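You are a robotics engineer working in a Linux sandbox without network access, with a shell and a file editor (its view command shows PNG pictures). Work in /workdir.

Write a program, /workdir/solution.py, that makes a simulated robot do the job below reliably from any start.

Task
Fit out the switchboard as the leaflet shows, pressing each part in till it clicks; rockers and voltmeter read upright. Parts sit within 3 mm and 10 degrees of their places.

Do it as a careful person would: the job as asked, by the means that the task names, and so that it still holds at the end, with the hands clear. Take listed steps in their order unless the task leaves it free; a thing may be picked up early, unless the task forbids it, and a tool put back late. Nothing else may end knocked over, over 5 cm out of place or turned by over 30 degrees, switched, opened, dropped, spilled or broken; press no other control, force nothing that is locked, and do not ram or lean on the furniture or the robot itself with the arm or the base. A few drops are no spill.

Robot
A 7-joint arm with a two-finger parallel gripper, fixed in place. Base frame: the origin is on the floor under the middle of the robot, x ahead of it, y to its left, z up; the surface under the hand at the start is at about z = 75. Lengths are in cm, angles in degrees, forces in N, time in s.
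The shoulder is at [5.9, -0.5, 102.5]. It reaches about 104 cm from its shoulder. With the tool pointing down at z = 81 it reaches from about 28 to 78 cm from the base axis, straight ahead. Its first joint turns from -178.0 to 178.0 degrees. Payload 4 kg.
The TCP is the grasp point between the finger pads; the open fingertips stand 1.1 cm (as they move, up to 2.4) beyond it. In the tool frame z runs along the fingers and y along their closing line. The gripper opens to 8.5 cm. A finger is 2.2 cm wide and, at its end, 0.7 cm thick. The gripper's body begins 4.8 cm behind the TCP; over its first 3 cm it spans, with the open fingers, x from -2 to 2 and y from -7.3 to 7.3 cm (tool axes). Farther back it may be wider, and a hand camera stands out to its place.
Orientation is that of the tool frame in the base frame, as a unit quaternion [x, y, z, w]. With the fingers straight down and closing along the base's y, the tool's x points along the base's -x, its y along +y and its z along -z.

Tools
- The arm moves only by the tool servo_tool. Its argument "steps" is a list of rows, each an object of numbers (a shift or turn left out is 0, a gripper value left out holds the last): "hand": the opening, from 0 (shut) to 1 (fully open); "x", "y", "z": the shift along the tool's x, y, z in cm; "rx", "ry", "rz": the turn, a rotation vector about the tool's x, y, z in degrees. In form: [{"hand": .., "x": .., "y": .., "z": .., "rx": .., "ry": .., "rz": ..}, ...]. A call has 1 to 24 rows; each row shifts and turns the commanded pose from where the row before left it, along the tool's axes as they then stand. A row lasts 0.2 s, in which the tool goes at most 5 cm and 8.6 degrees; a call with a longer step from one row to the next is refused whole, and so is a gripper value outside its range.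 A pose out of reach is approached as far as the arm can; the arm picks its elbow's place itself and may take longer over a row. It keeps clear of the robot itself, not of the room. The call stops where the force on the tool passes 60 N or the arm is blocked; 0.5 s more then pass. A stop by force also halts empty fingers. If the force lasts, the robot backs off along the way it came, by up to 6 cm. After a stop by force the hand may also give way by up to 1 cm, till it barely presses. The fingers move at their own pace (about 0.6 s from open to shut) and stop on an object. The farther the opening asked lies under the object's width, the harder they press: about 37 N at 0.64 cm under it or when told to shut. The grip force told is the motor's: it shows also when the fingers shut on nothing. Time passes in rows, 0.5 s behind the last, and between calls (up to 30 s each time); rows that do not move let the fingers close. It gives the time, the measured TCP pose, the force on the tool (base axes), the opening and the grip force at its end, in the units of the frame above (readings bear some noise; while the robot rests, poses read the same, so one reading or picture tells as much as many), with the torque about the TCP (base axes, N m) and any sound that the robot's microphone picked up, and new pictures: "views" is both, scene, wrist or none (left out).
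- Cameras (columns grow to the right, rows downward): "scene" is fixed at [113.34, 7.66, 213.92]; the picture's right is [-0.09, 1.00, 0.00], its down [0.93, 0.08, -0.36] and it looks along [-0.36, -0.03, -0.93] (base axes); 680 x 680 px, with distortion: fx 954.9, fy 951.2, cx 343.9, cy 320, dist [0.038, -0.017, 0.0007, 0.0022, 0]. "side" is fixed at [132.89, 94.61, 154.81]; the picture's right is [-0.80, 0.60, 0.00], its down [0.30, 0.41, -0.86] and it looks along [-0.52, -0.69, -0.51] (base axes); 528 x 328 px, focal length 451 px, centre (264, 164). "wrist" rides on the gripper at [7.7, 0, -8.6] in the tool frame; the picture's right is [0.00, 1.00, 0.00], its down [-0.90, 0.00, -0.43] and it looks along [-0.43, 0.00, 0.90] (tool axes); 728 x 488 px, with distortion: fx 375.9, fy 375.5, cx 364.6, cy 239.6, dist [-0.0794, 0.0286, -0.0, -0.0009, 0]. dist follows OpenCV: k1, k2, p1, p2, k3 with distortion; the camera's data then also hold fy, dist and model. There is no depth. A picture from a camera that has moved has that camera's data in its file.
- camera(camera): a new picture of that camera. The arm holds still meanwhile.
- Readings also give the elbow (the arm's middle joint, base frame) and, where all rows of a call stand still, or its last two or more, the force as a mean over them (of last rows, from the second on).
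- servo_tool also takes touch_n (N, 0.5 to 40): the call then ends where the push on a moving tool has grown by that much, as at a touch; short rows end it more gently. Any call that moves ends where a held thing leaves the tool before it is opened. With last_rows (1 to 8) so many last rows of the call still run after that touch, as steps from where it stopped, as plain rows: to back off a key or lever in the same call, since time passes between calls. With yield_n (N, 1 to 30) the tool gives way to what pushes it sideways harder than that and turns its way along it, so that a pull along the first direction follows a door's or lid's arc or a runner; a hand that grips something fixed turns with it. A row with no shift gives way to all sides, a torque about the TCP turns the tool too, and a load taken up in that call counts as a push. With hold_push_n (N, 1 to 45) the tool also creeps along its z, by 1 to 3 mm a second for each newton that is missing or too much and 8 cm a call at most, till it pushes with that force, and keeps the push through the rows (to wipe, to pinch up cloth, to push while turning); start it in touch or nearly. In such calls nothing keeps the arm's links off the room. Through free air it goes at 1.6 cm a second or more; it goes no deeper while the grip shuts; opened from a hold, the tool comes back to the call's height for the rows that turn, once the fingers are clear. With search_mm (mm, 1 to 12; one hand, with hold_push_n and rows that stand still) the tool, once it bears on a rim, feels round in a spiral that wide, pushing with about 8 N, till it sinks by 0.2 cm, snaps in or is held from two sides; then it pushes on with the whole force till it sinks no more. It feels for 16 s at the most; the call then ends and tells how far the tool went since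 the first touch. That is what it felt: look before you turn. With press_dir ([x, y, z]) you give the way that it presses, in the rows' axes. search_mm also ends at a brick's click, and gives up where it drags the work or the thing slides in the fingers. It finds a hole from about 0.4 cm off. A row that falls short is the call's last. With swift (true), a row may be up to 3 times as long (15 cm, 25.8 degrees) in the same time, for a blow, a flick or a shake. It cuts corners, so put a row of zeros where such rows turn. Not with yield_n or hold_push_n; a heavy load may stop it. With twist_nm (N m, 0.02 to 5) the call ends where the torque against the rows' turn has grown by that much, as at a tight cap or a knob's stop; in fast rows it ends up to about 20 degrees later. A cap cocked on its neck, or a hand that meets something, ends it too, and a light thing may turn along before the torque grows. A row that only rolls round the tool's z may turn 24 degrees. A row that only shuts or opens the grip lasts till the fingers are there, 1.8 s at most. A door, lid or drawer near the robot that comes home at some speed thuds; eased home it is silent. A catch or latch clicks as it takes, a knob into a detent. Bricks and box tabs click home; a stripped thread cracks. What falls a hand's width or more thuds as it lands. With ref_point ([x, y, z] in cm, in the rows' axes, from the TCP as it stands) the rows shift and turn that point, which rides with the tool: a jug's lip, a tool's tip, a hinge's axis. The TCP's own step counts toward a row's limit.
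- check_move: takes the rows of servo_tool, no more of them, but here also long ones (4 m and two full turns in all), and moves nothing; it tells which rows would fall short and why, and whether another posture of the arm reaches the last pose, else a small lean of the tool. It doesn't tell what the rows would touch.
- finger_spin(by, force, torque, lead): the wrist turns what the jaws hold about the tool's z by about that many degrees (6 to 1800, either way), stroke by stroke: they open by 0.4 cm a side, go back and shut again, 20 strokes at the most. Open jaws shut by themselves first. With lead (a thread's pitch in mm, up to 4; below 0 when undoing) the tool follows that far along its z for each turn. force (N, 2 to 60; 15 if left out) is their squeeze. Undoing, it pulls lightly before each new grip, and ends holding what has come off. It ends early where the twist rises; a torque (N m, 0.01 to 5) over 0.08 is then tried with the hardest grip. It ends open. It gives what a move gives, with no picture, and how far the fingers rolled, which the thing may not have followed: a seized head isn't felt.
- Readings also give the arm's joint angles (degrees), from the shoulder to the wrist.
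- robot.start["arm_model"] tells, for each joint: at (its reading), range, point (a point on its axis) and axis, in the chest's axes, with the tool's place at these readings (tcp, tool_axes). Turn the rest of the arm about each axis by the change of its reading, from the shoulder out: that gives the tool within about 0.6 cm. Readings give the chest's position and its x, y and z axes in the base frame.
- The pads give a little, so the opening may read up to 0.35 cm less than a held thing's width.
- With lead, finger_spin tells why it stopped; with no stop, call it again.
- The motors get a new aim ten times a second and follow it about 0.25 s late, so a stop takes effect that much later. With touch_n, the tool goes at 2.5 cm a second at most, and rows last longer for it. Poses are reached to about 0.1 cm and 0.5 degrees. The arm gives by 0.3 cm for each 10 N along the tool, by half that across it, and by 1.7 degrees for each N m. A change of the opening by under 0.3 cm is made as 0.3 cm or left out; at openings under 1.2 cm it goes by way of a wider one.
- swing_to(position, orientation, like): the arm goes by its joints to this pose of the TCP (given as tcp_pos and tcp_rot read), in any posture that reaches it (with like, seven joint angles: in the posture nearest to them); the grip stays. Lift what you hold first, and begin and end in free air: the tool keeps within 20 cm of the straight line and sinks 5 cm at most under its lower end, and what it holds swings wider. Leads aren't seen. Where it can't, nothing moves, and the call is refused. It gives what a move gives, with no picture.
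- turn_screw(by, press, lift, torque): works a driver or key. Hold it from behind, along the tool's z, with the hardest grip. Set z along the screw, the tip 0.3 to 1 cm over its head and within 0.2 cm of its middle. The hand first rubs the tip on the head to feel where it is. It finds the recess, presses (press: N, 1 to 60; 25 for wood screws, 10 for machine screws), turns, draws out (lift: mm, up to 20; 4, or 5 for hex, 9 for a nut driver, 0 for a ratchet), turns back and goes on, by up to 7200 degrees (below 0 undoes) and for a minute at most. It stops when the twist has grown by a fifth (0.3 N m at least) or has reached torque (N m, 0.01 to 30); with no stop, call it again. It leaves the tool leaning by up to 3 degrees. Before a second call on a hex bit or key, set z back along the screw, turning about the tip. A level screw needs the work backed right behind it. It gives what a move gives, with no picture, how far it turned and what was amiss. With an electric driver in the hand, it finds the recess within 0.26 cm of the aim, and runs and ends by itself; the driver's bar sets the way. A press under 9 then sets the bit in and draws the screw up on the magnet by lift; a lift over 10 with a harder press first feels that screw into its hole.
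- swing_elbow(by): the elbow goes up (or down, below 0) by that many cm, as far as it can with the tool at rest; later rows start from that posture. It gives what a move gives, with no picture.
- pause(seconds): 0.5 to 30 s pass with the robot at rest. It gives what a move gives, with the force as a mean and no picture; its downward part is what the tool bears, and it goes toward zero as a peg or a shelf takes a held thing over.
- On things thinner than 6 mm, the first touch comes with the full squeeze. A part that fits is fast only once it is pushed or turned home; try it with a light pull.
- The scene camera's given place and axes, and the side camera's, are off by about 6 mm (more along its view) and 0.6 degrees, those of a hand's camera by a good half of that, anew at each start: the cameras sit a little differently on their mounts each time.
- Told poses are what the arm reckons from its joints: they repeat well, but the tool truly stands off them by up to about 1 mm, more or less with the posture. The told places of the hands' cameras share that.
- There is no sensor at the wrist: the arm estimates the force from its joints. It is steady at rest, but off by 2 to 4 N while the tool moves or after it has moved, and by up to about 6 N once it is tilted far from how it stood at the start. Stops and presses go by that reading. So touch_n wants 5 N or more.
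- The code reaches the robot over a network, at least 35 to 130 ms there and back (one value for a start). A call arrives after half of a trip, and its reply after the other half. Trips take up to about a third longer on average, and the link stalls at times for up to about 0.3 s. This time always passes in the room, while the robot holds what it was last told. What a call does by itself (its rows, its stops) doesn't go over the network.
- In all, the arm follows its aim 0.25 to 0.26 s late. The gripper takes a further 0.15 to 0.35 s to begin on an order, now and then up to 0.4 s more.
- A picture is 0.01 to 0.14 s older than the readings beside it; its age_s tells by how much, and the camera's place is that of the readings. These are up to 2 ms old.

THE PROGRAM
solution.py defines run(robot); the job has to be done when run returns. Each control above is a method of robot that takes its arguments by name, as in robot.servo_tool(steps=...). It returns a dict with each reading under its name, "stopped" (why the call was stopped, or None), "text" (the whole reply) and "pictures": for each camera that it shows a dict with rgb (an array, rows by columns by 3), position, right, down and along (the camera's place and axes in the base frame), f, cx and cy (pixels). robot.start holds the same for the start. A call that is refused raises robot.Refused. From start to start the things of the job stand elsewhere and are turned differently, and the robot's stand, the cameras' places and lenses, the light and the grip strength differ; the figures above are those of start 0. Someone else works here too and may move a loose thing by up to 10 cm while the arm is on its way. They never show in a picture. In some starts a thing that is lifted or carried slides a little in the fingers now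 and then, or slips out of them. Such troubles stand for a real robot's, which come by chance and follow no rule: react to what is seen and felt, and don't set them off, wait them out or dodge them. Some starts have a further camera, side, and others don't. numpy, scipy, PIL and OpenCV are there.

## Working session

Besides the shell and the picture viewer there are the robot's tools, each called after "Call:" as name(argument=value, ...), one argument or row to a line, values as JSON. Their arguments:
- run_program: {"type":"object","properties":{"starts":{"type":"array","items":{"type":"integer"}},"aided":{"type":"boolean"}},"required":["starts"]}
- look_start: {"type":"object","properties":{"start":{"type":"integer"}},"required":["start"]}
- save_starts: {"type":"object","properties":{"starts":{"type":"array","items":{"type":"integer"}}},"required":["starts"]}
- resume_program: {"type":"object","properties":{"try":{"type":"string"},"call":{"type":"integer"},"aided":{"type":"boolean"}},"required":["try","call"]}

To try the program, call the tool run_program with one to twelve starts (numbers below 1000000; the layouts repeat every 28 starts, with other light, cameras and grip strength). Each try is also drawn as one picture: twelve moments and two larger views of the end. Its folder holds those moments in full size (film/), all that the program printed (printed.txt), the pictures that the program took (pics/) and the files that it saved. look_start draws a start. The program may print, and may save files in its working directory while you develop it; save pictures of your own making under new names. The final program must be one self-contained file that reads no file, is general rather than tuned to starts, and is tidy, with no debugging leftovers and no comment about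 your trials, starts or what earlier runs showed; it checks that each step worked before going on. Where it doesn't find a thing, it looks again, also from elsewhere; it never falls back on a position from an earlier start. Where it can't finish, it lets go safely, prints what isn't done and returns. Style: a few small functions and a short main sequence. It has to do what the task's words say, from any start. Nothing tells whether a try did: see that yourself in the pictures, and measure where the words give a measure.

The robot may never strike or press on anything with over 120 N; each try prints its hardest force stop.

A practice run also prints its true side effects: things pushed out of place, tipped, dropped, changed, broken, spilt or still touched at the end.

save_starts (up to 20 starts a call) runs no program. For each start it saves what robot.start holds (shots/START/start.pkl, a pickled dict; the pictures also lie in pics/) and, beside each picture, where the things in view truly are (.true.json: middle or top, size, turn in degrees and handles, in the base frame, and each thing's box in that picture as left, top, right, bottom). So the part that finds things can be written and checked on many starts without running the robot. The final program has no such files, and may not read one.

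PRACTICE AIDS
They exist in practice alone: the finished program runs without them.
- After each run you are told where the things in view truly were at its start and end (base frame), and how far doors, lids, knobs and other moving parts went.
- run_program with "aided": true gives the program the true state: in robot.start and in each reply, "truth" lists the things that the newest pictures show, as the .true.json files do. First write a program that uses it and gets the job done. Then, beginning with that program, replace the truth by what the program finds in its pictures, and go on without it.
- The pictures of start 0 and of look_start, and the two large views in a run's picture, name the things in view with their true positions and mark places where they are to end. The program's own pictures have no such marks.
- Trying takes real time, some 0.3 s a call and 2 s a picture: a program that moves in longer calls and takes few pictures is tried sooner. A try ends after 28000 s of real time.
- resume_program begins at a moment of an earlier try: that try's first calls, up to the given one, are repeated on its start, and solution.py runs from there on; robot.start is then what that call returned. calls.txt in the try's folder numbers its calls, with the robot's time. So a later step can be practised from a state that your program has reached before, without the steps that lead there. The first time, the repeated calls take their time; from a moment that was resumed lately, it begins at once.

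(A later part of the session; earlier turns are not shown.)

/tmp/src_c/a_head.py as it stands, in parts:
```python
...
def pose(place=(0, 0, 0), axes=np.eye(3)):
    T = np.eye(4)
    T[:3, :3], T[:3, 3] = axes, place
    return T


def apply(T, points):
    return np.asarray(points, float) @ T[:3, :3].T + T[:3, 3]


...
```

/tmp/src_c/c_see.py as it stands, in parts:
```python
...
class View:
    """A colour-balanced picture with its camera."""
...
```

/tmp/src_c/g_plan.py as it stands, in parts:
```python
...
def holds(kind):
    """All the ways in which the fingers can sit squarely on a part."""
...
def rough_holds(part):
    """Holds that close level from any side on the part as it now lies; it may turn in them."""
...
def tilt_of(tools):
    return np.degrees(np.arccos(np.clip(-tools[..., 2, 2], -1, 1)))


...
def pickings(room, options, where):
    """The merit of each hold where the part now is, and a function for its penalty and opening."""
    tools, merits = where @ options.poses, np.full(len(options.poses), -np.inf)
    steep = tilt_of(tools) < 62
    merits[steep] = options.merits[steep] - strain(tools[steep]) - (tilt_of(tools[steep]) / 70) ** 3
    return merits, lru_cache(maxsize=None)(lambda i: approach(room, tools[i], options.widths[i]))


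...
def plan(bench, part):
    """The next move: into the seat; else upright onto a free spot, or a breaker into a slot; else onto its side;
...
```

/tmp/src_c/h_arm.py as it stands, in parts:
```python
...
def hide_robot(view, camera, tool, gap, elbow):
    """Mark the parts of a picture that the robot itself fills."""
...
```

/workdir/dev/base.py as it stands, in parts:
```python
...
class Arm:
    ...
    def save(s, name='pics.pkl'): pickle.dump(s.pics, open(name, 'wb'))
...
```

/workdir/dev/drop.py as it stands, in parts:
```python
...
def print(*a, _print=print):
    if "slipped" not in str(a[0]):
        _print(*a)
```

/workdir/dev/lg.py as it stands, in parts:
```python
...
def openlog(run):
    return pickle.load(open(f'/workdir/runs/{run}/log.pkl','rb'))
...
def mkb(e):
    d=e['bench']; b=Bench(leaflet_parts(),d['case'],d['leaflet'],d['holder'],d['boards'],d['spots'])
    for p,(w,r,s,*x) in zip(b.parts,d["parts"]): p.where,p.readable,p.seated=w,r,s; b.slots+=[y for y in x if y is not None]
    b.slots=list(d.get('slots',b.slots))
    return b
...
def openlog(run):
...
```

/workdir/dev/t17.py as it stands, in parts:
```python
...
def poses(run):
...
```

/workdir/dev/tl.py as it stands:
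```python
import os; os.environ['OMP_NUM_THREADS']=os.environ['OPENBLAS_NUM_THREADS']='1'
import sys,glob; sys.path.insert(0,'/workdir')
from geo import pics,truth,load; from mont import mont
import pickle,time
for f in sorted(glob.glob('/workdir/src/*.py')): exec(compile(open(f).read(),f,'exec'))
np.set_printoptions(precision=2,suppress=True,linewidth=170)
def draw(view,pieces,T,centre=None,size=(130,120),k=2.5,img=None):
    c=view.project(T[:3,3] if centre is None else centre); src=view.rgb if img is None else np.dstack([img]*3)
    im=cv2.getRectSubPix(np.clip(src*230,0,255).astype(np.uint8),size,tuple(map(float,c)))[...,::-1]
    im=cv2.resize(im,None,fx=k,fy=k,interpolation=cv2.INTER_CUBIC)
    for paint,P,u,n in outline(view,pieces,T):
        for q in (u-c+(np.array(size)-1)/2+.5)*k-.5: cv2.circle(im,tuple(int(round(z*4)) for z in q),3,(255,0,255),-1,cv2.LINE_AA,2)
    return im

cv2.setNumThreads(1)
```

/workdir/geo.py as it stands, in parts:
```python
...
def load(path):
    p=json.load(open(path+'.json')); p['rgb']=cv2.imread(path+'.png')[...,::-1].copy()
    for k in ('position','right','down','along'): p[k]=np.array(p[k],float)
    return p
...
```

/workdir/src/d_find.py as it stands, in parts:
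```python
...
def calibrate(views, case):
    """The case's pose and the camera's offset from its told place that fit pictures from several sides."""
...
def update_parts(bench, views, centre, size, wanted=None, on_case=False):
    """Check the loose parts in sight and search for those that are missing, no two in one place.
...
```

Call:
run_program(
  starts=[132,133,134,135,136,137,138,139,140,141,142,143],
)

```text
start 132: the program ran to its end; ended at 676 s after 433 calls; force stops 0; side effects: none; picture: runs/030_start132/film.png
truly, at the start (base frame, cm): switchboard case middle [62.0, 3.6, 77.3], turned 90.0 degrees; round voltmeter middle [58.0, -26.0, 77.4], turned 90.0 degrees; black power outlet middle [66.9, -15.0, 77.4], turned 79.0 degrees; red outlet cap middle [65.5, -22.0, 76.8], turned 90.0 degrees; green rocker middle [48.8, -16.5, 77.1], turned 74.0 degrees; white rocker middle [52.2, -28.5, 77.1], turned 93.0 degrees; blue rocker middle [49.9, -23.3, 77.1], turned -17.0 degrees; red rocker middle [55.5, -18.2, 77.1], turned -1.0 degrees; yellow rocker middle [51.7, -34.6, 77.1], turned -46.0 degrees; orange breaker middle [58.0, 35.3, 77.5], turned 88.0 degrees; orange breaker middle [57.8, 26.5, 77.5], turned 88.0 degrees; red breaker middle [57.7, 22.1, 77.5], turned 88.0 degrees; red breaker middle [58.2, 39.7, 77.5], turned 88.0 degrees; blue breaker middle [57.9, 30.9, 77.5], turned 88.0 degrees; clear breaker cover middle [44.6, 40.4, 76.8], turned 54.0 degrees; breaker board middle [57.9, 30.9, 76.2], turned 88.0 degrees
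truly, at the end (base frame, cm): switchboard case middle [62.1, 3.6, 77.3], turned 90.0 degrees; round voltmeter middle [55.2, -1.3, 78.8], turned 89.0 degrees; black power outlet middle [55.3, 8.7, 78.8], turned 116.0 degrees; red outlet cap middle [55.3, 8.7, 80.4], turned 121.0 degrees; green rocker middle [61.6, -5.2, 78.9], turned 90.0 degrees; white rocker middle [61.6, -0.8, 78.9], turned 90.0 degrees; blue rocker middle [61.7, 3.6, 78.9], turned 90.0 degrees; red rocker middle [61.7, 8.0, 78.9], turned 90.0 degrees; yellow rocker middle [61.7, 12.4, 78.9], turned 91.0 degrees; orange breaker middle [68.4, -5.2, 79.2], turned 90.0 degrees; orange breaker middle [68.4, -0.8, 79.2], turned 90.0 degrees; red breaker middle [68.5, 8.0, 79.2], turned 90.0 degrees; red breaker middle [68.5, 3.6, 79.2], turned 90.0 degrees; blue breaker middle [68.5, 12.4, 79.2], turned 90.0 degrees; clear breaker cover middle [68.5, 3.6, 80.4], turned 90.0 degrees; breaker board middle [57.8, 30.9, 76.2], turned 88.0 degrees
blue rocker: it has moved
All parts are fitted.

start 133: the program ran to its end; ended at 803 s after 503 calls; force stops 0; side effects: none; picture: runs/030_start133/film.png
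truly, at the start (base frame, cm): switchboard case middle [37.0, -52.7, 77.3], turned 142.0 degrees; round voltmeter middle [27.7, -69.6, 77.4], turned 78.0 degrees; black power outlet middle [35.5, -74.1, 76.5], turned -99.0 degrees; red outlet cap middle [21.0, -62.4, 76.8], turned 97.0 degrees; green rocker middle [10.2, -59.9, 76.6], turned 134.0 degrees; white rocker middle [7.9, -78.1, 77.1], turned -119.0 degrees; blue rocker middle [14.9, -67.6, 77.1], turned 155.0 degrees; red rocker middle [17.4, -56.8, 76.8], turned 58.0 degrees; yellow rocker middle [-0.1, -69.0, 76.6], turned 145.0 degrees; orange breaker middle [59.3, -30.5, 77.5], turned 45.0 degrees; orange breaker middle [53.1, -36.7, 77.5], turned 45.0 degrees; red breaker middle [50.0, -39.8, 77.5], turned 45.0 degrees; red breaker middle [62.4, -27.3, 77.5], turned 45.0 degrees; blue breaker middle [56.2, -33.6, 77.5], turned 45.0 degrees; clear breaker cover middle [50.2, -27.6, 77.3], turned 45.0 degrees; switchboard leaflet middle [17.5, -34.1, 88.3], turned 46.0 degrees
truly, at the end (base frame, cm): switchboard case middle [37.0, -52.7, 77.3], turned 142.0 degrees; round voltmeter middle [36.8, -61.1, 78.8], turned 142.0 degrees; black power outlet middle [28.9, -55.0, 78.8], turned -91.0 degrees; red outlet cap middle [28.9, -55.0, 80.4], turned 108.0 degrees; green rocker middle [43.7, -58.4, 78.9], turned 142.0 degrees; white rocker middle [40.2, -55.7, 78.9], turned 142.0 degrees; blue rocker middle [36.8, -53.0, 78.9], turned 142.0 degrees; red rocker middle [33.3, -50.3, 78.9], turned 142.0 degrees; yellow rocker middle [29.8, -47.6, 78.9], turned 142.0 degrees; orange breaker middle [47.9, -53.1, 79.2], turned 142.0 degrees; orange breaker middle [44.4, -50.4, 79.2], turned 142.0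 degrees; red breaker middle [37.5, -44.9, 79.2], turned 142.0 degrees; red breaker middle [41.0, -47.7, 79.2], turned 142.0 degrees; blue breaker middle [34.0, -42.2, 79.2], turned 142.0 degrees; clear breaker cover middle [41.0, -47.7, 80.4], turned -38.0 degrees; breaker board middle [56.2, -33.6, 76.2], turned 45.0 degrees
All parts are fitted.

start 134: the program ran to its end; ended at 683 s after 445 calls; force stops 0; side effects: none; picture: runs/030_start134/film.png
truly, at the start (base frame, cm): switchboard case middle [42.4, -45.7, 77.3], turned -52.0 degrees; round voltmeter middle [8.7, -63.9, 77.4], turned -88.0 degrees; black power outlet middle [21.9, -75.2, 77.4], turned 37.0 degrees; red outlet cap middle [36.5, -66.3, 76.3], turned -44.0 degrees; green rocker middle [15.9, -70.0, 77.1], turned 167.0 degrees; white rocker middle [32.1, -59.2, 76.5], turned 36.0 degrees; blue rocker middle [17.9, -60.8, 77.1], turned 77.0 degrees; red rocker middle [23.0, -65.4, 77.1], turned -130.0 degrees; yellow rocker middle [25.0, -51.0, 76.6], turned 37.0 degrees; orange breaker middle [64.5, -22.5, 77.5], turned 44.0 degrees; orange breaker middle [58.2, -28.6, 77.5], turned 44.0 degrees; red breaker middle [55.0, -31.7, 77.5], turned 44.0 degrees; red breaker middle [67.6, -19.4, 77.5], turned 44.0 degrees; blue breaker middle [61.3, -25.6, 77.5], turned 44.0 degrees; clear breaker cover middle [55.4, -19.5, 77.3], turned 44.0 degrees; switchboard leaflet middle [24.1, -27.6, 88.3], turned 45.0 degrees
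truly, at the end (base frame, cm): switchboard case middle [42.4, -45.7, 77.3], turned -52.0 degrees; round voltmeter middle [44.7, -37.6, 78.8], turned -52.0 degrees; black power outlet middle [50.8, -45.5, 78.8], turned 70.0 degrees; red outlet cap middle [50.8, -45.5, 80.4], turned 6.0 degrees; green rocker middle [37.3, -38.5, 78.9], turned -52.0 degrees; white rocker middle [40.0, -42.0, 78.9], turned -52.0 degrees; blue rocker middle [42.7, -45.4, 78.9], turned -52.0 degrees; red rocker middle [45.4, -48.9, 78.9], turned -52.0 degrees; yellow rocker middle [48.1, -52.4, 78.9], turned -52.0 degrees; orange breaker middle [34.6, -46.1, 79.2], turned -52.0 degrees; orange breaker middle [32.0, -42.6, 79.2], turned -52.0 degrees; red breaker middle [37.3, -49.6, 79.2], turned -52.0 degrees; red breaker middle [40.0, -53.1, 79.2], turned -52.0 degrees; blue breaker middle [42.7, -56.6, 79.2], turned -52.0 degrees; clear breaker cover middle [37.3, -49.6, 80.4], turned -52.0 degrees; switchboard leaflet middle [24.1, -27.6, 88.3], turned 45.0 degrees
All parts are fitted.

start 135: the program ran to its end; ended at 718 s after 454 calls; force stops 0; side effects: none; picture: runs/030_start135/film.png
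truly, at the start (base frame, cm): switchboard case middle [46.5, -51.8, 77.3], turned 48.0 degrees; round voltmeter middle [24.5, -68.2, 77.4], turned 104.0 degrees; black power outlet middle [28.7, -78.1, 77.4], turned 45.0 degrees; red outlet cap middle [34.3, -72.5, 76.8], turned 45.0 degrees; green rocker middle [19.1, -64.7, 77.1], turned -121.0 degrees; white rocker middle [17.4, -68.7, 77.1], turned 48.0 degrees; blue rocker middle [22.3, -54.0, 76.6], turned 135.0 degrees; red rocker middle [27.8, -58.8, 77.1], turned -48.0 degrees; yellow rocker middle [35.4, -66.2, 77.1], turned 160.0 degrees; orange breaker middle [69.7, -25.9, 77.5], turned 45.0 degrees; orange breaker middle [63.5, -32.2, 77.5], turned 45.0 degrees; red breaker middle [60.5, -35.3, 77.5], turned 45.0 degrees; red breaker middle [72.8, -22.8, 77.5], turned 45.0 degrees; blue breaker middle [66.6, -29.0, 77.5], turned 45.0 degrees; clear breaker cover middle [60.6, -23.1, 77.3], turned 45.0 degrees; switchboard leaflet middle [33.7, -26.2, 88.3], turned 42.0 degrees
truly, at the end (base frame, cm): switchboard case middle [46.5, -51.8, 77.3], turned 48.0 degrees; round voltmeter middle [38.1, -51.0, 78.8], turned 48.0 degrees; black power outlet middle [44.8, -43.6, 78.8], turned 94.0 degrees; red outlet cap middle [44.8, -43.6, 80.4], turned 74.0 degrees; green rocker middle [40.3, -58.1, 78.9], turned 48.0 degrees; white rocker middle [43.2, -54.8, 78.9], turned 48.0 degrees; blue rocker middle [46.2, -51.6, 78.9], turned 48.0 degrees; red rocker middle [49.1, -48.3, 78.9], turned 48.0 degrees; yellow rocker middle [52.1, -45.0, 78.9], turned 48.0 degrees; orange breaker middle [48.3, -59.4, 79.2], turned 48.0 degrees; orange breaker middle [45.3, -62.7, 79.2], turned 48.0 degrees; red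 breaker middle [51.2, -56.1, 79.2], turned 48.0 degrees; red breaker middle [51.7, -39.0, 76.0], turned 63.0 degrees; blue breaker middle [66.6, -29.0, 77.5], turned 45.0 degrees; clear breaker cover middle [60.6, -23.0, 77.3], turned 45.0 degrees; switchboard leaflet middle [33.7, -26.2, 88.3], turned 42.0 degrees
red breaker: it slipped out
red breaker: there is no way to take it
red breaker: there is no way to take it
red breaker: there is no way to take it
red breaker: there is no way to take it
red breaker: there is no way to take it
red breaker: there is no way to take it
Not fitted: red breaker, blue breaker, cover

start 136: the program ran to its end; ended at 781 s after 478 calls; force stops 0; side effects: none; picture: runs/030_start136/film.png
truly, at the start (base frame, cm): switchboard case middle [57.5, -2.1, 77.3], turned 11.0 degrees; round voltmeter middle [58.1, -40.5, 77.4], turned 125.0 degrees; black power outlet middle [63.1, -15.9, 76.7], turned 175.0 degrees; red outlet cap middle [72.3, -24.1, 76.4], turned 163.0 degrees; green rocker middle [46.3, -21.6, 77.1], turned -41.0 degrees; white rocker middle [65.4, -24.7, 77.1], turned 93.0 degrees; blue rocker middle [48.2, -31.5, 77.1], turned 127.0 degrees; red rocker middle [55.2, -21.2, 77.1], turned 68.0 degrees; yellow rocker middle [45.9, -39.7, 77.1], turned -110.0 degrees; orange breaker middle [57.0, 30.4, 77.5], turned 90.0 degrees; orange breaker middle [56.9, 21.6, 77.5], turned 90.0 degrees; red breaker middle [56.9, 17.2, 77.5], turned 90.0 degrees; red breaker middle [57.0, 34.8, 77.5], turned 90.0 degrees; blue breaker middle [56.9, 26.0, 77.5], turned 90.0 degrees; clear breaker cover middle [47.4, 32.5, 77.3], turned 75.0 degrees; breaker board middle [56.9, 26.0, 76.2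], turned 90.0 degrees
truly, at the end (base frame, cm): switchboard case middle [57.5, -2.1, 77.3], turned 11.0 degrees; round voltmeter middle [51.3, 3.7, 78.8], turned 11.0 degrees; black power outlet middle [61.2, 5.6, 78.8], turned -170.0 degrees; red outlet cap middle [61.2, 5.6, 80.4], turned -80.0 degrees; green rocker middle [48.8, -3.3, 78.9], turned 11.0 degrees; white rocker middle [53.1, -2.5, 78.9], turned 11.0 degrees; blue rocker middle [57.5, -1.7, 78.9], turned 11.0 degrees; red rocker middle [61.8, -0.8, 78.9], turned 11.0 degrees; yellow rocker middle [66.1, 0.0, 78.9], turned 11.0 degrees; orange breaker middle [50.1, -10.0, 79.2], turned 11.0 degrees; orange breaker middle [54.4, -9.2, 79.2], turned 11.0 degrees; red breaker middle [58.7, -8.3, 79.2], turned 11.0 degrees; red breaker middle [63.1, -7.5, 79.2], turned 11.0 degrees; blue breaker middle [67.4, -6.7, 79.2], turned 11.0 degrees; clear breaker cover middle [58.7, -8.3, 80.4], turned 11.0 degrees; switchboard leaflet middle [31.5, -2.5, 88.3], turned 90.0 degrees
All parts are fitted.

start 137: the program ran to its end; ended at 756 s after 463 calls; force stops 0; side effects: none; picture: runs/030_start137/film.png
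truly, at the start (base frame, cm): switchboard case middle [61.9, 1.0, 77.3], turned -95.0 degrees; round voltmeter middle [56.2, -26.2, 77.4], turned -171.0 degrees; black power outlet middle [58.1, -32.8, 77.4], turned -29.0 degrees; red outlet cap middle [62.2, -19.2, 76.8], turned -29.0 degrees; green rocker middle [48.9, -21.3, 77.1], turned -121.0 degrees; white rocker middle [47.7, -32.4, 77.1], turned 101.0 degrees; blue rocker middle [44.3, -13.3, 76.6], turned 169.0 degrees; red rocker middle [71.1, -18.2, 77.1], turned 134.0 degrees; yellow rocker middle [56.3, -18.6, 77.1], turned 36.0 degrees; orange breaker middle [58.1, 34.8, 77.5], turned 88.0 degrees; orange breaker middle [57.9, 26.0, 77.5], turned 88.0 degrees; red breaker middle [57.8, 21.7, 77.5], turned 88.0 degrees; red breaker middle [58.2, 39.2, 77.5], turned 88.0 degrees; blue breaker middle [58.0, 30.4, 77.5], turned 88.0 degrees; clear breaker cover middle [48.9, 33.9, 77.3], turned -100.0 degrees; breaker board middle [58.0, 30.4, 76.2], turned 88.0 degrees
truly, at the end (base frame, cm): switchboard case middle [61.9, 1.0, 77.3], turned -95.0 degrees; round voltmeter middle [69.1, 5.3, 78.8], turned -95.0 degrees; black power outlet middle [68.2, -4.6, 78.8], turned -2.0 degrees; red outlet cap middle [68.2, -4.6, 80.4], turned -21.0 degrees; green rocker middle [63.1, 9.7, 78.9], turned -95.0 degrees; white rocker middle [62.7, 5.3, 78.9], turned -95.0 degrees; blue rocker middle [62.3, 1.0, 78.9], turned -95.0 degrees; red rocker middle [61.9, -3.4, 78.9], turned -95.0 degrees; yellow rocker middle [61.5, -7.8, 78.9], turned -96.0 degrees; orange breaker middle [56.3, 10.4, 79.2], turned -95.0 degrees; orange breaker middle [55.9, 6.0, 79.2], turned -96.0 degrees; red breaker middle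 [55.5, 1.6, 79.2], turned -95.0 degrees; red breaker middle [55.1, -2.8, 79.2], turned -95.0 degrees; blue breaker middle [54.7, -7.2, 79.2], turned -96.0 degrees; clear breaker cover middle [55.5, 1.6, 80.4], turned -95.0 degrees; switchboard leaflet middle [31.5, 2.5, 88.3], turned 90.0 degrees
All parts are fitted.

start 138: the program ran to its end; ended at 739 s after 458 calls; force stops 0; side effects: none; picture: runs/030_start138/film.png
truly, at the start (base frame, cm): switchboard case middle [56.6, -44.4, 77.3], turned 145.0 degrees; round voltmeter middle [24.4, -65.9, 77.4], turned 34.0 degrees; black power outlet middle [41.4, -58.6, 77.4], turned -172.0 degrees; red outlet cap middle [28.3, -55.4, 76.8], turned -36.0 degrees; green rocker middle [24.4, -48.3, 77.1], turned -3.0 degrees; white rocker middle [44.4, -65.9, 76.7], turned -48.0 degrees; blue rocker middle [32.8, -39.9, 76.2], turned 23.0 degrees; red rocker middle [34.1, -50.4, 77.1], turned 28.0 degrees; yellow rocker middle [18.7, -57.1, 77.1], turned 21.0 degrees; orange breaker middle [71.4, -15.2, 77.5], turned 44.0 degrees; orange breaker middle [65.1, -21.3, 77.5], turned 44.0 degrees; red breaker middle [61.9, -24.4, 77.5], turned 44.0 degrees; red breaker middle [74.6, -12.2, 77.5], turned 44.0 degrees; blue breaker middle [68.3, -18.3, 77.5], turned 44.0 degrees; clear breaker cover middle [63.5, -11.8, 77.3], turned -124.0 degrees; switchboard leaflet middle [31.1, -20.5, 88.3], turned 45.0 degrees
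truly, at the end (base frame, cm): switchboard case middle [56.6, -44.4, 77.3], turned 145.0 degrees; round voltmeter middle [56.7, -52.9, 78.8], turned 145.0 degrees; black power outlet middle [48.6, -47.1, 78.8], turned -158.0 degrees; red outlet cap middle [48.6, -47.1, 80.4], turned -24.0 degrees; green rocker middle [63.5, -49.9, 78.9], turned 145.0 degrees; white rocker middle [59.9, -47.3, 78.9], turned 145.0 degrees; blue rocker middle [56.3, -44.8, 78.9], turned 145.0 degrees; red rocker middle [52.7, -42.2, 78.9], turned 145.0 degrees; yellow rocker middle [49.2, -39.7, 78.9], turned 145.0 degrees; orange breaker middle [67.4, -44.3, 79.2], turned 145.0 degrees; orange breaker middle [63.9, -41.8, 79.2], turned 145.0 degrees; red breaker middle [60.3, -39.2, 79.2], turned 145.0 degrees; red breaker middle [56.7, -36.7, 79.2], turned 145.0 degrees; blue breaker middle [53.1, -34.1, 79.2], turned 145.0 degrees; clear breaker cover middle [60.3, -39.2, 80.4], turned 145.0 degrees; breaker board middle [68.1, -18.2, 76.2], turned 44.0 degrees
green rocker: it slipped out
All parts are fitted.

start 139: the program ran to its end; ended at 684 s after 444 calls; force stops 0; side effects: none; picture: runs/030_start139/film.png
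truly, at the start (base frame, cm): switchboard case middle [60.0, -8.1, 77.3], turned 91.0 degrees; round voltmeter middle [51.4, -33.6, 77.4], turned -8.0 degrees; black power outlet middle [71.4, -28.7, 77.4], turned 131.0 degrees; red outlet cap middle [45.3, -21.7, 76.0], turned -69.0 degrees; green rocker middle [50.0, -29.0, 77.5], turned 90.0 degrees; white rocker middle [59.5, -37.4, 77.1], turned 121.0 degrees; blue rocker middle [44.1, -29.6, 76.6], turned -176.0 degrees; red rocker middle [59.2, -25.7, 77.1], turned -99.0 degrees; yellow rocker middle [49.4, -39.3, 77.1], turned 10.0 degrees; orange breaker middle [57.9, 25.4, 77.5], turned 90.0 degrees; orange breaker middle [57.9, 16.6, 77.5], turned 90.0 degrees; red breaker middle [57.9, 12.2, 77.5], turned 90.0 degrees; red breaker middle [57.9, 29.8, 77.5], turned 90.0 degrees; blue breaker middle [57.9, 21.0, 77.5], turned 90.0 degrees; clear breaker cover middle [70.3, 7.8, 76.9], turned -179.0 degrees; breaker board middle [57.9, 21.0, 76.2], turned 90.0 degrees
truly, at the end (base frame, cm): switchboard case middle [60.1, -8.1, 77.3], turned 91.0 degrees; round voltmeter middle [53.3, -13.2, 78.8], turned 91.0 degrees; black power outlet middle [53.2, -3.2, 78.8], turned 155.0 degrees; red outlet cap middle [53.2, -3.2, 80.4], turned -2.0 degrees; green rocker middle [59.8, -17.0, 78.9], turned 91.0 degrees; white rocker middle [59.7, -12.6, 78.9], turned 91.0 degrees; blue rocker middle [59.7, -8.2, 78.9], turned 91.0 degrees; red rocker middle [59.6, -3.8, 78.9], turned 91.0 degrees; yellow rocker middle [59.5, 0.6, 78.9], turned 91.0 degrees; orange breaker middle [66.6, -16.9, 79.2], turned 91.0 degrees; orange breaker middle [66.5, -12.5, 79.2], turned 91.0 degrees; red breaker middle [66.5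, -8.1, 79.2], turned 91.0 degrees; red breaker middle [66.4, -3.7, 79.2], turned 91.0 degrees; blue breaker middle [66.3, 0.7, 79.2], turned 90.0 degrees; clear breaker cover middle [66.5, -8.1, 80.4], turned 91.0 degrees; rocker board middle [58.5, -36.0, 75.4], turned 90.0 degrees
All parts are fitted.

start 140: the program ran to its end; ended at 669 s after 413 calls; force stops 0; side effects: none; picture: runs/030_start140/film.png
truly, at the start (base frame, cm): switchboard case middle [63.0, 2.5, 77.3], turned -7.0 degrees; round voltmeter middle [61.1, -27.0, 77.4], turned -101.0 degrees; black power outlet middle [59.6, -34.7, 77.4], turned -148.0 degrees; red outlet cap middle [69.7, -18.0, 76.8], turned -98.0 degrees; green rocker middle [52.4, -24.8, 77.1], turned -107.0 degrees; white rocker middle [50.9, -30.2, 77.1], turned 79.0 degrees; blue rocker middle [51.7, -13.9, 76.8], turned 110.0 degrees; red rocker middle [61.9, -19.2, 77.1], turned -153.0 degrees; yellow rocker middle [47.4, -35.1, 77.1], turned 88.0 degrees; orange breaker middle [57.3, 34.8, 77.5], turned 90.0 degrees; orange breaker middle [57.3, 26.0, 77.5], turned 90.0 degrees; red breaker middle [57.3, 21.6, 77.5], turned 90.0 degrees; red breaker middle [57.3, 39.2, 77.5], turned 90.0 degrees; blue breaker middle [57.3, 30.4, 77.5], turned 90.0 degrees; clear breaker cover middle [48.8, 30.4, 77.3], turned 90.0 degrees; switchboard leaflet middle [32.3, -1.3, 88.3], turned 92.0 degrees
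truly, at the end (base frame, cm): switchboard case middle [63.0, 2.5, 77.3], turned -7.0 degrees; round voltmeter middle [58.9, 9.8, 78.8], turned -9.0 degrees; black power outlet middle [68.8, 8.6, 78.8], turned -96.0 degrees; red outlet cap middle [68.8, 8.6, 80.4], turned -78.0 degrees; green rocker middle [54.3, 3.9, 78.9], turned -7.0 degrees; white rocker middle [58.7, 3.4, 78.9], turned -7.0 degrees; blue rocker middle [63.0, 2.9, 78.9], turned -7.0 degrees; red rocker middle [67.4, 2.3, 78.9], turned -7.0 degrees; yellow rocker middle [71.8, 1.8, 78.9], turned -7.0 degrees; orange breaker middle [53.5, -2.8, 79.2], turned -7.0 degrees; orange breaker middle [57.8, -3.3, 79.2], turned -8.0 degrees; red breaker middle [62.2, -3.9, 79.2], turned -7.0 degrees; red breaker middle [66.6, -4.4, 79.2], turned -7.0 degrees; blue breaker middle [70.9, -5.0, 79.2], turned -7.0 degrees; clear breaker cover middle [62.2, -3.9, 80.4], turned -7.0 degrees; rocker board middle [59.3, -27.8, 75.4], turned 86.0 degrees
blue rocker: it slipped out
All parts are fitted.

start 141: the program ran to its end; ended at 725 s after 474 calls; force stops 0; side effects: none; picture: runs/030_start141/film.png
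truly, at the start (base frame, cm): switchboard case middle [59.0, -12.6, 77.3], turned 170.0 degrees; round voltmeter middle [45.7, -49.8, 77.4], turned 90.0 degrees; black power outlet middle [59.2, -37.1, 77.4], turned -5.0 degrees; red outlet cap middle [52.2, -40.6, 76.8], turned -143.0 degrees; green rocker middle [49.7, -29.8, 77.1], turned 67.0 degrees; white rocker middle [56.2, -46.4, 77.1], turned 176.0 degrees; blue rocker middle [60.8, -49.1, 77.1], turned -11.0 degrees; red rocker middle [72.8, -32.0, 76.6], turned 0.0 degrees; yellow rocker middle [63.4, -29.6, 77.1], turned -108.0 degrees; orange breaker middle [58.5, 20.4, 77.5], turned 90.0 degrees; orange breaker middle [58.5, 11.6, 77.5], turned 90.0 degrees; red breaker middle [58.5, 7.2, 77.5], turned 90.0 degrees; red breaker middle [58.5, 24.8, 77.5], turned 90.0 degrees; blue breaker middle [58.5, 16.0, 77.5], turned 90.0 degrees; clear breaker cover middle [46.2, 22.6, 77.3], turned -75.0 degrees; breaker board middle [58.5, 16.0, 76.2], turned 90.0 degrees
truly, at the end (base frame, cm): switchboard case middle [59.0, -12.6, 77.3], turned 170.0 degrees; round voltmeter middle [62.7, -20.2, 78.8], turned 170.0 degrees; black power outlet middle [52.9, -18.4, 78.8], turned 3.0 degrees; red outlet cap middle [52.9, -18.4, 80.4], turned -126.0 degrees; green rocker middle [67.6, -14.6, 78.9], turned 169.0 degrees; white rocker middle [63.3, -13.8, 78.9], turned 170.0 degrees; blue rocker middle [58.9, -13.0, 78.9], turned 170.0 degrees; red rocker middle [54.6, -12.2, 78.9], turned 170.0 degrees; yellow rocker middle [50.3, -11.4, 78.9], turned 170.0 degrees; orange breaker middle [68.8, -7.9, 79.2], turned 170.0 degrees; orange breaker middle [64.5, -7.1, 79.2], turned 170.0 degrees; red breaker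 middle [55.8, -5.5, 79.2], turned 170.0 degrees; red breaker middle [60.2, -6.3, 79.2], turned 170.0 degrees; blue breaker middle [51.5, -4.7, 79.2], turned 170.0 degrees; clear breaker cover middle [60.2, -6.3, 80.4], turned 170.0 degrees; breaker board middle [58.4, 16.0, 76.2], turned 90.0 degrees
outlet: the grip is 0.0 cm wide
red breaker: it slipped out
All parts are fitted.

start 142: the program ran to its end; ended at 690 s after 452 calls; force stops 0; side effects: none; picture: runs/030_start142/film.png
truly, at the start (base frame, cm): switchboard case middle [50.7, -53.1, 77.3], turned 45.0 degrees; round voltmeter middle [16.4, -68.3, 77.4], turned -172.0 degrees; black power outlet middle [30.7, -70.0, 77.4], turned 55.0 degrees; red outlet cap middle [40.2, -71.2, 76.8], turned 138.0 degrees; green rocker middle [25.2, -60.4, 77.1], turned 46.0 degrees; white rocker middle [21.8, -75.8, 77.1], turned 116.0 degrees; blue rocker middle [19.7, -62.3, 77.1], turned -123.0 degrees; red rocker middle [34.3, -62.3, 77.1], turned 1.0 degrees; yellow rocker middle [28.5, -51.0, 76.6], turned 74.0 degrees; orange breaker middle [69.7, -26.4, 77.5], turned 46.0 degrees; orange breaker middle [63.6, -32.7, 77.5], turned 46.0 degrees; red breaker middle [60.5, -35.8, 77.5], turned 46.0 degrees; red breaker middle [72.8, -23.2, 77.5], turned 46.0 degrees; blue breaker middle [66.6, -29.5, 77.5], turned 46.0 degrees; clear breaker cover middle [61.0, -17.3, 77.3], turned -102.0 degrees; switchboard leaflet middle [25.8, -32.0, 88.3], turned 45.0 degrees
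truly, at the end (base frame, cm): switchboard case middle [50.7, -53.1, 77.3], turned 45.0 degrees; round voltmeter middle [42.4, -51.8, 78.8], turned 45.0 degrees; black power outlet middle [49.4, -44.7, 78.8], turned 90.0 degrees; red outlet cap middle [49.4, -44.7, 80.4], turned 156.0 degrees; green rocker middle [44.3, -59.0, 78.9], turned 45.0 degrees; white rocker middle [47.4, -55.9, 78.9], turned 45.0 degrees; blue rocker middle [50.5, -52.8, 78.9], turned 45.0 degrees; red rocker middle [53.6, -49.7, 78.9], turned 45.0 degrees; yellow rocker middle [56.7, -46.5, 78.9], turned 45.0 degrees; orange breaker middle [49.1, -63.8, 79.2], turned 45.0 degrees; orange breaker middle [52.2, -60.7, 79.2], turned 45.0 degrees; red breaker middle [55.3, -57.6, 79.2], turned 45.0 degrees; red breaker middle [58.4, -54.4, 79.2], turned 46.0 degrees; blue breaker middle [61.5, -51.3, 79.2], turned 45.0 degrees; clear breaker cover middle [55.3, -57.6, 80.4], turned -135.0 degrees; rocker board middle [28.6, -69.7, 75.4], turned 46.0 degrees
All parts are fitted.

start 143: the program ran to its end; ended at 625 s after 390 calls; force stops 0; side effects: none; picture: runs/030_start143/film.png
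truly, at the start (base frame, cm): switchboard case middle [51.6, -48.5, 77.3], turned 45.0 degrees; round voltmeter middle [26.2, -62.9, 77.4], turned 45.0 degrees; black power outlet middle [19.6, -54.7, 77.4], turned 114.0 degrees; red outlet cap middle [31.1, -55.4, 76.8], turned -35.0 degrees; green rocker middle [25.5, -52.3, 77.5], turned 45.0 degrees; white rocker middle [21.2, -67.9, 77.5], turned 45.0 degrees; blue rocker middle [29.1, -43.2, 76.2], turned -176.0 degrees; red rocker middle [38.2, -61.8, 77.1], turned 178.0 degrees; yellow rocker middle [16.9, -61.7, 77.1], turned -178.0 degrees; orange breaker middle [68.3, -19.3, 77.5], turned 45.0 degrees; orange breaker middle [62.1, -25.5, 77.5], turned 45.0 degrees; red breaker middle [58.9, -28.6, 77.5], turned 45.0 degrees; red breaker middle [71.5, -16.2, 77.5], turned 45.0 degrees; blue breaker middle [65.2, -22.4, 77.5], turned 45.0 degrees; clear breaker cover middle [59.2, -16.3, 77.3], turned 45.0 degrees; switchboard leaflet middle [24.0, -28.1, 88.3], turned 46.0 degrees
truly, at the end (base frame, cm): switchboard case middle [51.7, -48.6, 77.3], turned 45.0 degrees; round voltmeter middle [43.3, -47.3, 78.8], turned 45.0 degrees; black power outlet middle [50.3, -40.2, 78.8], turned 151.0 degrees; red outlet cap middle [50.3, -40.2, 80.4], turned -19.0 degrees; green rocker middle [45.2, -54.5, 78.9], turned 45.0 degrees; white rocker middle [48.3, -51.4, 78.9], turned 45.0 degrees; blue rocker middle [51.4, -48.3, 78.9], turned 45.0 degrees; red rocker middle [54.5, -45.2, 78.9], turned 45.0 degrees; yellow rocker middle [57.6, -42.0, 78.9], turned 45.0 degrees; orange breaker middle [50.0, -59.3, 79.2], turned 46.0 degrees; orange breaker middle [53.1, -56.2, 79.2], turned 45.0 degrees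; red breaker middle [56.2, -53.1, 79.2], turned 45.0 degrees; red breaker middle [59.3, -49.9, 79.2], turned 45.0 degrees; blue breaker middle [62.4, -46.8, 79.2], turned 45.0 degrees; clear breaker cover middle [56.2, -53.1, 80.4], turned -135.0 degrees; rocker board middle [26.5, -63.3, 75.4], turned 45.0 degrees
All parts are fitted.
```

```bash
cd /workdir; cp solution.py /tmp/sol_030.py; rm -rf /tmp/src_d; cp -r src /tmp/src_d; ls runs/030_start135/pics/*.png | tail -22 | tr '\n' ' '; tail -60 runs/030_start135/calls.txt | tr '\n' ';'; python - <<'E'
import glob
from PIL import Image
import numpy as np
f=sorted(glob.glob('/workdir/runs/030_start135/pics/*_wrist.png'))[-6:]
ims=[np.array(Image.open(x).convert('RGB')) for x in f]
Image.fromarray(np.vstack([np.hstack(ims[0:2]),np.hstack(ims[2:4])])).save('/tmp/s1.png')
E
```

```text
runs/030_start135/pics/414_wrist.png runs/030_start135/pics/417_wrist.png runs/030_start135/pics/422_wrist.png runs/030_start135/pics/434_wrist.png runs/030_start135/pics/436_wrist.png runs/030_start135/pics/439_wrist.png runs/030_start135/pics/449_wrist.png runs/030_start135/pics/451_wrist.png runs/030_start135/pics/454_wrist.png runs/030_start135/pics/456_wrist.png runs/030_start135/pics/458_wrist.png runs/030_start135/pics/460_wrist.png runs/030_start135/pics/466_wrist.png runs/030_start135/pics/468_wrist.png runs/030_start135/pics/475_wrist.png runs/030_start135/pics/477_wrist.png runs/030_start135/pics/481_wrist.png runs/030_start135/pics/483_wrist.png runs/030_start135/pics/489_wrist.png runs/030_start135/pics/491_wrist.png runs/030_start135/pics/498_wrist.png runs/030_start135/pics/500_wrist.png 395 607.1 s servo_tool;396 608.3 s servo_tool;397 610.5 s servo_tool;398 611.5 s servo_tool;399 612.6 s servo_tool;400 613.4 s servo_tool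;401 614.9 s servo_tool;402 617.5 s servo_tool;403 617.5 s camera;404 619.1 s servo_tool;405 619.2 s camera;406 624.0 s servo_tool;407 624.1 s camera;408 625.9 s servo_tool;409 625.9 s camera;410 629.3 s servo_tool;411 629.3 s camera;412 630.9 s servo_tool;413 631.0 s camera;414 638.0 s servo_tool;415 638.7 s servo_tool;416 641.8 s servo_tool;417 643.5 s servo_tool;418 646.1 s swing_elbow;419 646.2 s camera;420 647.8 s servo_tool;421 647.8 s camera;422 655.0 s servo_tool;423 656.0 s servo_tool;424 659.0 s servo_tool;425 661.6 s swing_elbow;426 662.8 s servo_tool;427 662.8 s camera;428 664.4 s servo_tool;429 664.4 s camera;430 671.6 s servo_tool;431 672.6 s servo_tool;432 674.4 s servo_tool;433 674.4 s camera;434 676.4 s servo_tool;435 676.5 s camera;436 683.5 s servo_tool;437 684.2 s servo_tool;438 687.2 s servo_tool;439 690.2 s servo_tool;440 691.7 s swing_elbow;441 691.8 s camera;442 693.4 s servo_tool;443 693.4 s camera;444 700.7 s servo_tool;445 701.7 s servo_tool;446 704.7 s servo_tool;447 705.8 s servo_tool;448 707.6 s swing_elbow;449 707.7 s camera;450 709.3 s servo_tool;451 709.3 s camera;452 716.3 s servo_tool;453 717.2 s servo_tool;454 718.4 s servo_tool;
```

View /tmp/s1.png

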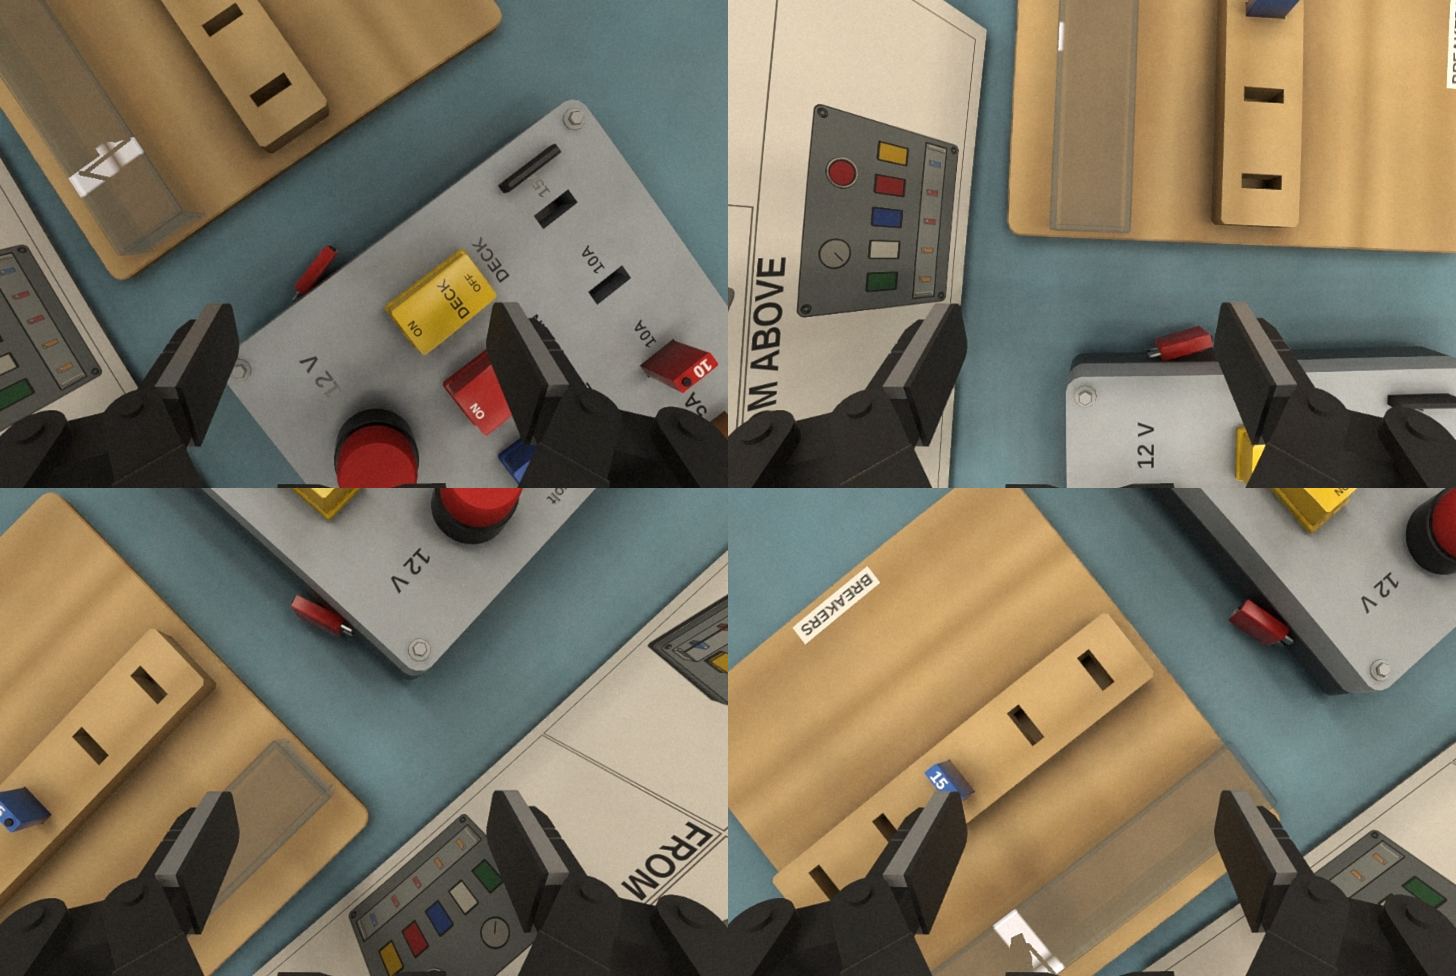

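```bash
cd /workdir && cat dev/lg.py | head -70; cat dev/t17.py; cat dev/mkresume.py; cat dev/drop.py
```

```text
exec(open('/workdir/dev/tl.py').read())
TN={'voltmeter':'round voltmeter','outlet':'black power outlet','cap':'red outlet cap','cover':'clear breaker cover'}
def openlog(run):
    return pickle.load(open(f'/workdir/runs/{run}/log.pkl','rb'))
def mkview(p):
    q=dict(p); q['rgb']=cv2.imdecode(p['rgb'],1); v=View(q,p['mount']); hide_robot(v,p['kind'],p['tool'],p['gap'],np.array(p['elbow'])); v.truth,v.tool,v.gap=p['truth'],p['tool'],p['gap']; return v
def mkb(e):
    d=e['bench']; b=Bench(leaflet_parts(),d['case'],d['leaflet'],d['holder'],d['boards'],d['spots'])
    for p,(w,r,s,*x) in zip(b.parts,d["parts"]): p.where,p.readable,p.seated=w,r,s; b.slots+=[y for y in x if y is not None]
    b.slots=list(d.get('slots',b.slots))
    return b
def true_of(part,T,views):
    ts=[t for v in views[::-1] for t in v.truth if t['name']==TN.get(part.name,part.name)]
    return min(ts,key=lambda t:norm(apply(T,part.middle)-t['centre'])) if ts else None
_openlog=openlog
def openlog(run):
    L,P=_openlog(run)
    if L and isinstance(L[0]['bench']['boards'][0],tuple):    # older logs: refit the boards
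        f=f'/tmp/boards_{run}.pkl'
        if not os.path.exists(f):
            vs=[[mkview(P[i]) for i in L[k]['views']] for k in (0,1)]
            boards=[fit_board(v,T).pose for v,(T,_) in zip(vs,L[0]['bench']['boards'])]
            pickle.dump((boards,find_holder(vs[0]+vs[1],boards)),open(f,'wb'))
        boards,holder=pickle.load(open(f,'rb'))
        for e in L: e['bench'].update(boards=boards,holder=holder)
    return L,P
# plan after each drop:  t17.py 022 [kinds]; caches poses in /tmp/t17.pkl (pass 'cached' to reuse)
import sys; argv=sys.argv; __name__='x'
exec(open('/workdir/dev/t15.py').read()); __name__='__main__'
kinds=[a for a in argv[2:] if not a[0].isdigit() and a!='cached']
def poses(run):
    L,P,ks=cases(run); out=[]
    for k in ks:
        e=L[k]; b=mkb(e); part=b.parts[e['part']]; part.setbacks=1
        if part.kind=='cover': continue
        views=[mkview(P[i]) for i in e['views']]
        if part in update_parts(b,views,e['centre'],e['size'],part,e['on_case']):
            t=true_of(part,part.where,views); read_way_up(views,part)
            if t and norm(part.centre-t['centre'])<0.4 and not any(o[2]==e['part'] and norm(o[4]-part.centre)<0.5 for o in out):
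                out.append((run[4:],k,e['part'],dict(e['bench'],parts=[(p.where,p.readable,p.seated) for p in b.parts],slots=b.slots),part.centre))
    return out
def desc(b,part,m):
    if not m: return 'NONE'
    a,c=part.where@m.hold,m.goal@m.hold
    return 'ROUGH '*bool(m.rough)+f"{'seat' if m.final else 'hole' if b.in_hole(part,m.goal) else 'mat'} w{m.width:.1f} tilt {tilt_of(a):.0f}>{tilt_of(c):.0f} up {m.goal[2,:3]} cost {m.cost:.2f}"
def planone(c):
    b=mkb(dict(bench=c[3])); part=b.parts[c[2]]
    if kinds and part.kind not in kinds: return None
    t0=time.process_time(); m=plan(b,part)
    return f"{c[0]}:{c[1]} {part.name} up {part.where[2,:3]} at {apply(inv(b.case),part.centre).round(1)} r {norm(part.centre[:2]-SHOULDER[:2]):.0f} -> {desc(b,part,m)} cpu {time.process_time()-t0:.1f}"
import multiprocessing as mp
with mp.Pool(2) as p:
    if 'cached' not in argv:
        pickle.dump(sum(p.map(poses,[r for r in sorted(os.listdir('runs')) if r.startswith(tuple(argv[1].split(',')))]),[]),open('/tmp/t17.pkl','wb'))
    C=pickle.load(open('/tmp/t17.pkl','rb'))
    for s in p.imap(planone,C):
        if s and ('NONE' in s or 'ROUGH' in s or kinds): print(s)
    print(len(C))
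"""usage: mkresume.py RUN LOGINDEX  -> writes /tmp/x.py that restores the bench of that log entry, prints the call to resume at"""
exec(open('/workdir/dev/lg.py').read())
run,k=sys.argv[1],int(sys.argv[2]); L,P=openlog(run); e=L[k]; b=mkb(e)
mounts={p['kind']:p['mount'] for p in P}
data=dict(case=b.case,leaflet=b.leaflet,holder=b.holder,boards=b.boards,spots=b.spots,slots=b.slots,parts=[(p.where,p.readable,p.seated) for p in b.parts],mounts=mounts)
open('/tmp/x.py','w').write(f'''
DATA = pickle.loads({pickle.dumps(data)!r})
def _run(robot):
    arm, bench = Arm(robot), Bench(leaflet_parts(), DATA["case"], DATA["leaflet"], DATA["holder"], DATA["boards"], DATA["spots"], DATA["slots"])
    arm.mounts.update(DATA["mounts"])
    for p, (p.where, p.readable, p.seated) in zip(bench.parts, DATA["parts"]): pass
    for part in [p for p in bench.parts if not p.seated][:{sys.argv[3] if len(sys.argv)>3 else 1}]:
        print(part.name, install(arm, bench, part))
    arm.follow([lifted(arm.tool, PANEL + 16)])
''')
v=[f for f in L[:k+1] if f['views']][-1]['views']; print('call',P[v[-1]]['call'],'t',P[v[-1]]['t'])


# ---- fault injection: let parts fall early in a carry
import random
DROPS, _servo, _carry, _leads = {}, Arm.servo, carry, leads
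RNG = random.Random()


def carry(arm, bench, part, move, goal):
    if not DROPS:
        RNG.seed(int(abs(bench.case[0, 3]) * 1e6))
        DROPS["x"] = 0
    n = DROPS.get(part, 0)
    if n < 2 and RNG.random() < ({"cover": 0.5, "voltmeter": 0.6, "outlet": 0.3, "cap": 0.6, "breaker": 0.45}.get(part.kind, 0.2) if n == 0 else 0.1):
        DROPS[part] = n + 1
        STATE["drop"] = RNG.randrange(0, 8)
        STATE["dropped"] = part
    return _carry(arm, bench, part, move, goal)


def dev_servo(self, steps, **options):
    k = STATE.pop("drop", None)
    if k is None:
        return _servo(self, steps, **options)
    k = min(k, len(steps) - 1)
    steps = [dict(s) for s in steps[:k + 3]]
    steps[k]["hand"] = min(1, (self.gap + 1.2) / 8.5)
    _servo(self, steps, **options)
    _servo(self, [{}] * 3)
    self.reply = dict(self.reply, stopped="injected drop")
    say("INJECTED", STATE["dropped"].name)


Arm.servo = dev_servo


def leads(arm, bench, part):
    return itertools.islice(_leads(arm, bench, part), 6)


_install = install


def install(arm, bench, part):
    if not _install(arm, bench, part):
        print("FAILED", part.name)
        say("FAILED", part.name)
        part.where = None
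        if part.kind == "outlet":
            bench.parts[2].seat = (5, ROUND_ROW, 0)
    return True


def print(*a, _print=print):
    if "slipped" not in str(a[0]):
        _print(*a)
```

```bash
cd /workdir && cat dev/tl.py | head -20; cat > dev/t19.py <<'E'
exec(open('/workdir/dev/lg.py').read())
import glob,json,time
from PIL import Image
L,P=openlog('025_start107')
k=[i for i,e in enumerate(L) if e['part']==11 and e['tag']=='hover'][0]
b=mkb(L[k]); part=b.parts[11]
def pic(p):
    j=json.load(open(p+'.json')); j['rgb']=np.array(Image.open(p+'.png').convert('RGB')); return j
cam=pose([7.7,0,-8.6],np.column_stack([[0,1,0],[-0.9026,0,-0.4305],[-0.4305,0,0.9026]]))
fs=sorted(glob.glob('/workdir/runs/030_start135/pics/*_wrist.png'))
vs=[View(pic(x[:-4])) for x in fs[:5][1:]+fs[-4:-2]]
for x in vs: hide_robot(x,'wrist',x.told@inv(cam),8.5,None)
case,mount=calibrate(vs[:4],b.case)
for x in vs: x.camera=x.told@mount
print(case[:3,3],b.case[:3,3])
b.slots.append(part.where)
part.where=None; part.setbacks=1
print([p.name for p in update_parts(b,vs[4:],np.array([51.7,-39,76]),22,part)])
print(part.where.round(2), part.centre, apply(inv(b.case),part.centre))
pickle.dump(dict(bench=dict(L[k]['bench'],parts=[(p.where,p.readable,p.seated) for p in b.parts],slots=b.slots)),open('/tmp/b135.pkl','wb'))
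room=b.room(part)
for name,opts in (('holds',holds('breaker')),('rough',rough_holds(part))):
    merits,picking=pickings(room,opts,part.where)
    ok=np.nonzero(np.isfinite(merits))[0]
    good=[i for i in ok if picking(i)[0]<math.inf]
    print(name,len(merits),len(ok),len(good))
    for i in sorted(good,key=lambda i:picking(i)[0]-merits[i])[:8]:
        print('  w',opts.widths[i].round(2),'merit',merits[i].round(2),'rank',(merits>merits[i]).sum(),picking(i),'tilt',tilt_of(part.where@opts.poses[i]).round())
t=time.time(); print(plan(b,part),time.time()-t)
E
python dev/t19.py
```

```text
import os; os.environ['OMP_NUM_THREADS']=os.environ['OPENBLAS_NUM_THREADS']='1'
import sys,glob; sys.path.insert(0,'/workdir')
from geo import pics,truth,load; from mont import mont
import pickle,time
for f in sorted(glob.glob('/workdir/src/*.py')): exec(compile(open(f).read(),f,'exec'))
np.set_printoptions(precision=2,suppress=True,linewidth=170)
def draw(view,pieces,T,centre=None,size=(130,120),k=2.5,img=None):
    c=view.project(T[:3,3] if centre is None else centre); src=view.rgb if img is None else np.dstack([img]*3)
    im=cv2.getRectSubPix(np.clip(src*230,0,255).astype(np.uint8),size,tuple(map(float,c)))[...,::-1]
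    im=cv2.resize(im,None,fx=k,fy=k,interpolation=cv2.INTER_CUBIC)
    for paint,P,u,n in outline(view,pieces,T):
        for q in (u-c+(np.array(size)-1)/2+.5)*k-.5: cv2.circle(im,tuple(int(round(z*4)) for z in q),3,(255,0,255),-1,cv2.LINE_AA,2)
    return im

cv2.setNumThreads(1)
[ 46.52 -51.72  79.  ] [ 46.48 -51.9   79.  ]
['red breaker']
[[  0.44   0.     0.9   51.55]
 [  0.9    0.    -0.44 -38.82]
 [ -0.     1.     0.    76.  ]
 [  0.     0.     0.     1.  ]] [ 51.73 -38.91  76.  ] [13.17  4.8  -3.  ]
holds 3832 147 0
rough 1584 1216 2
  w 3.2 merit -0.43 rank 1058 (np.float64(0.9932369413021342), np.float64(3.998775133378258)) tilt 15.0
  w 3.2 merit -0.46 rank 1093 (np.float64(0.9932369413021342), np.float64(3.998775133378259)) tilt 15.0
Move(cost=np.float64(2.8088762639330245), hold=array([[ 0.89, -0.39, -0.24,  1.34],
       [-0.26, -0.  , -0.97,  1.71],
       [ 0.37,  0.92, -0.1 ,  0.82],
       [ 0.  ,  0.  ,  0.  ,  1.  ]]), width=np.float64(3.198775133378258), opening=np.float64(3.998775133378258), goal=array([[  0.71,   0.  ,   0.71,  27.35],
       [  0.71,   0.  ,  -0.71, -62.35],
       [ -0.  ,   1.  ,   0.  ,  76.9 ],
       [  0.  ,   0.  ,   0.  ,   1.  ]]), final=False, rough=True) 5.4277448654174805
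```

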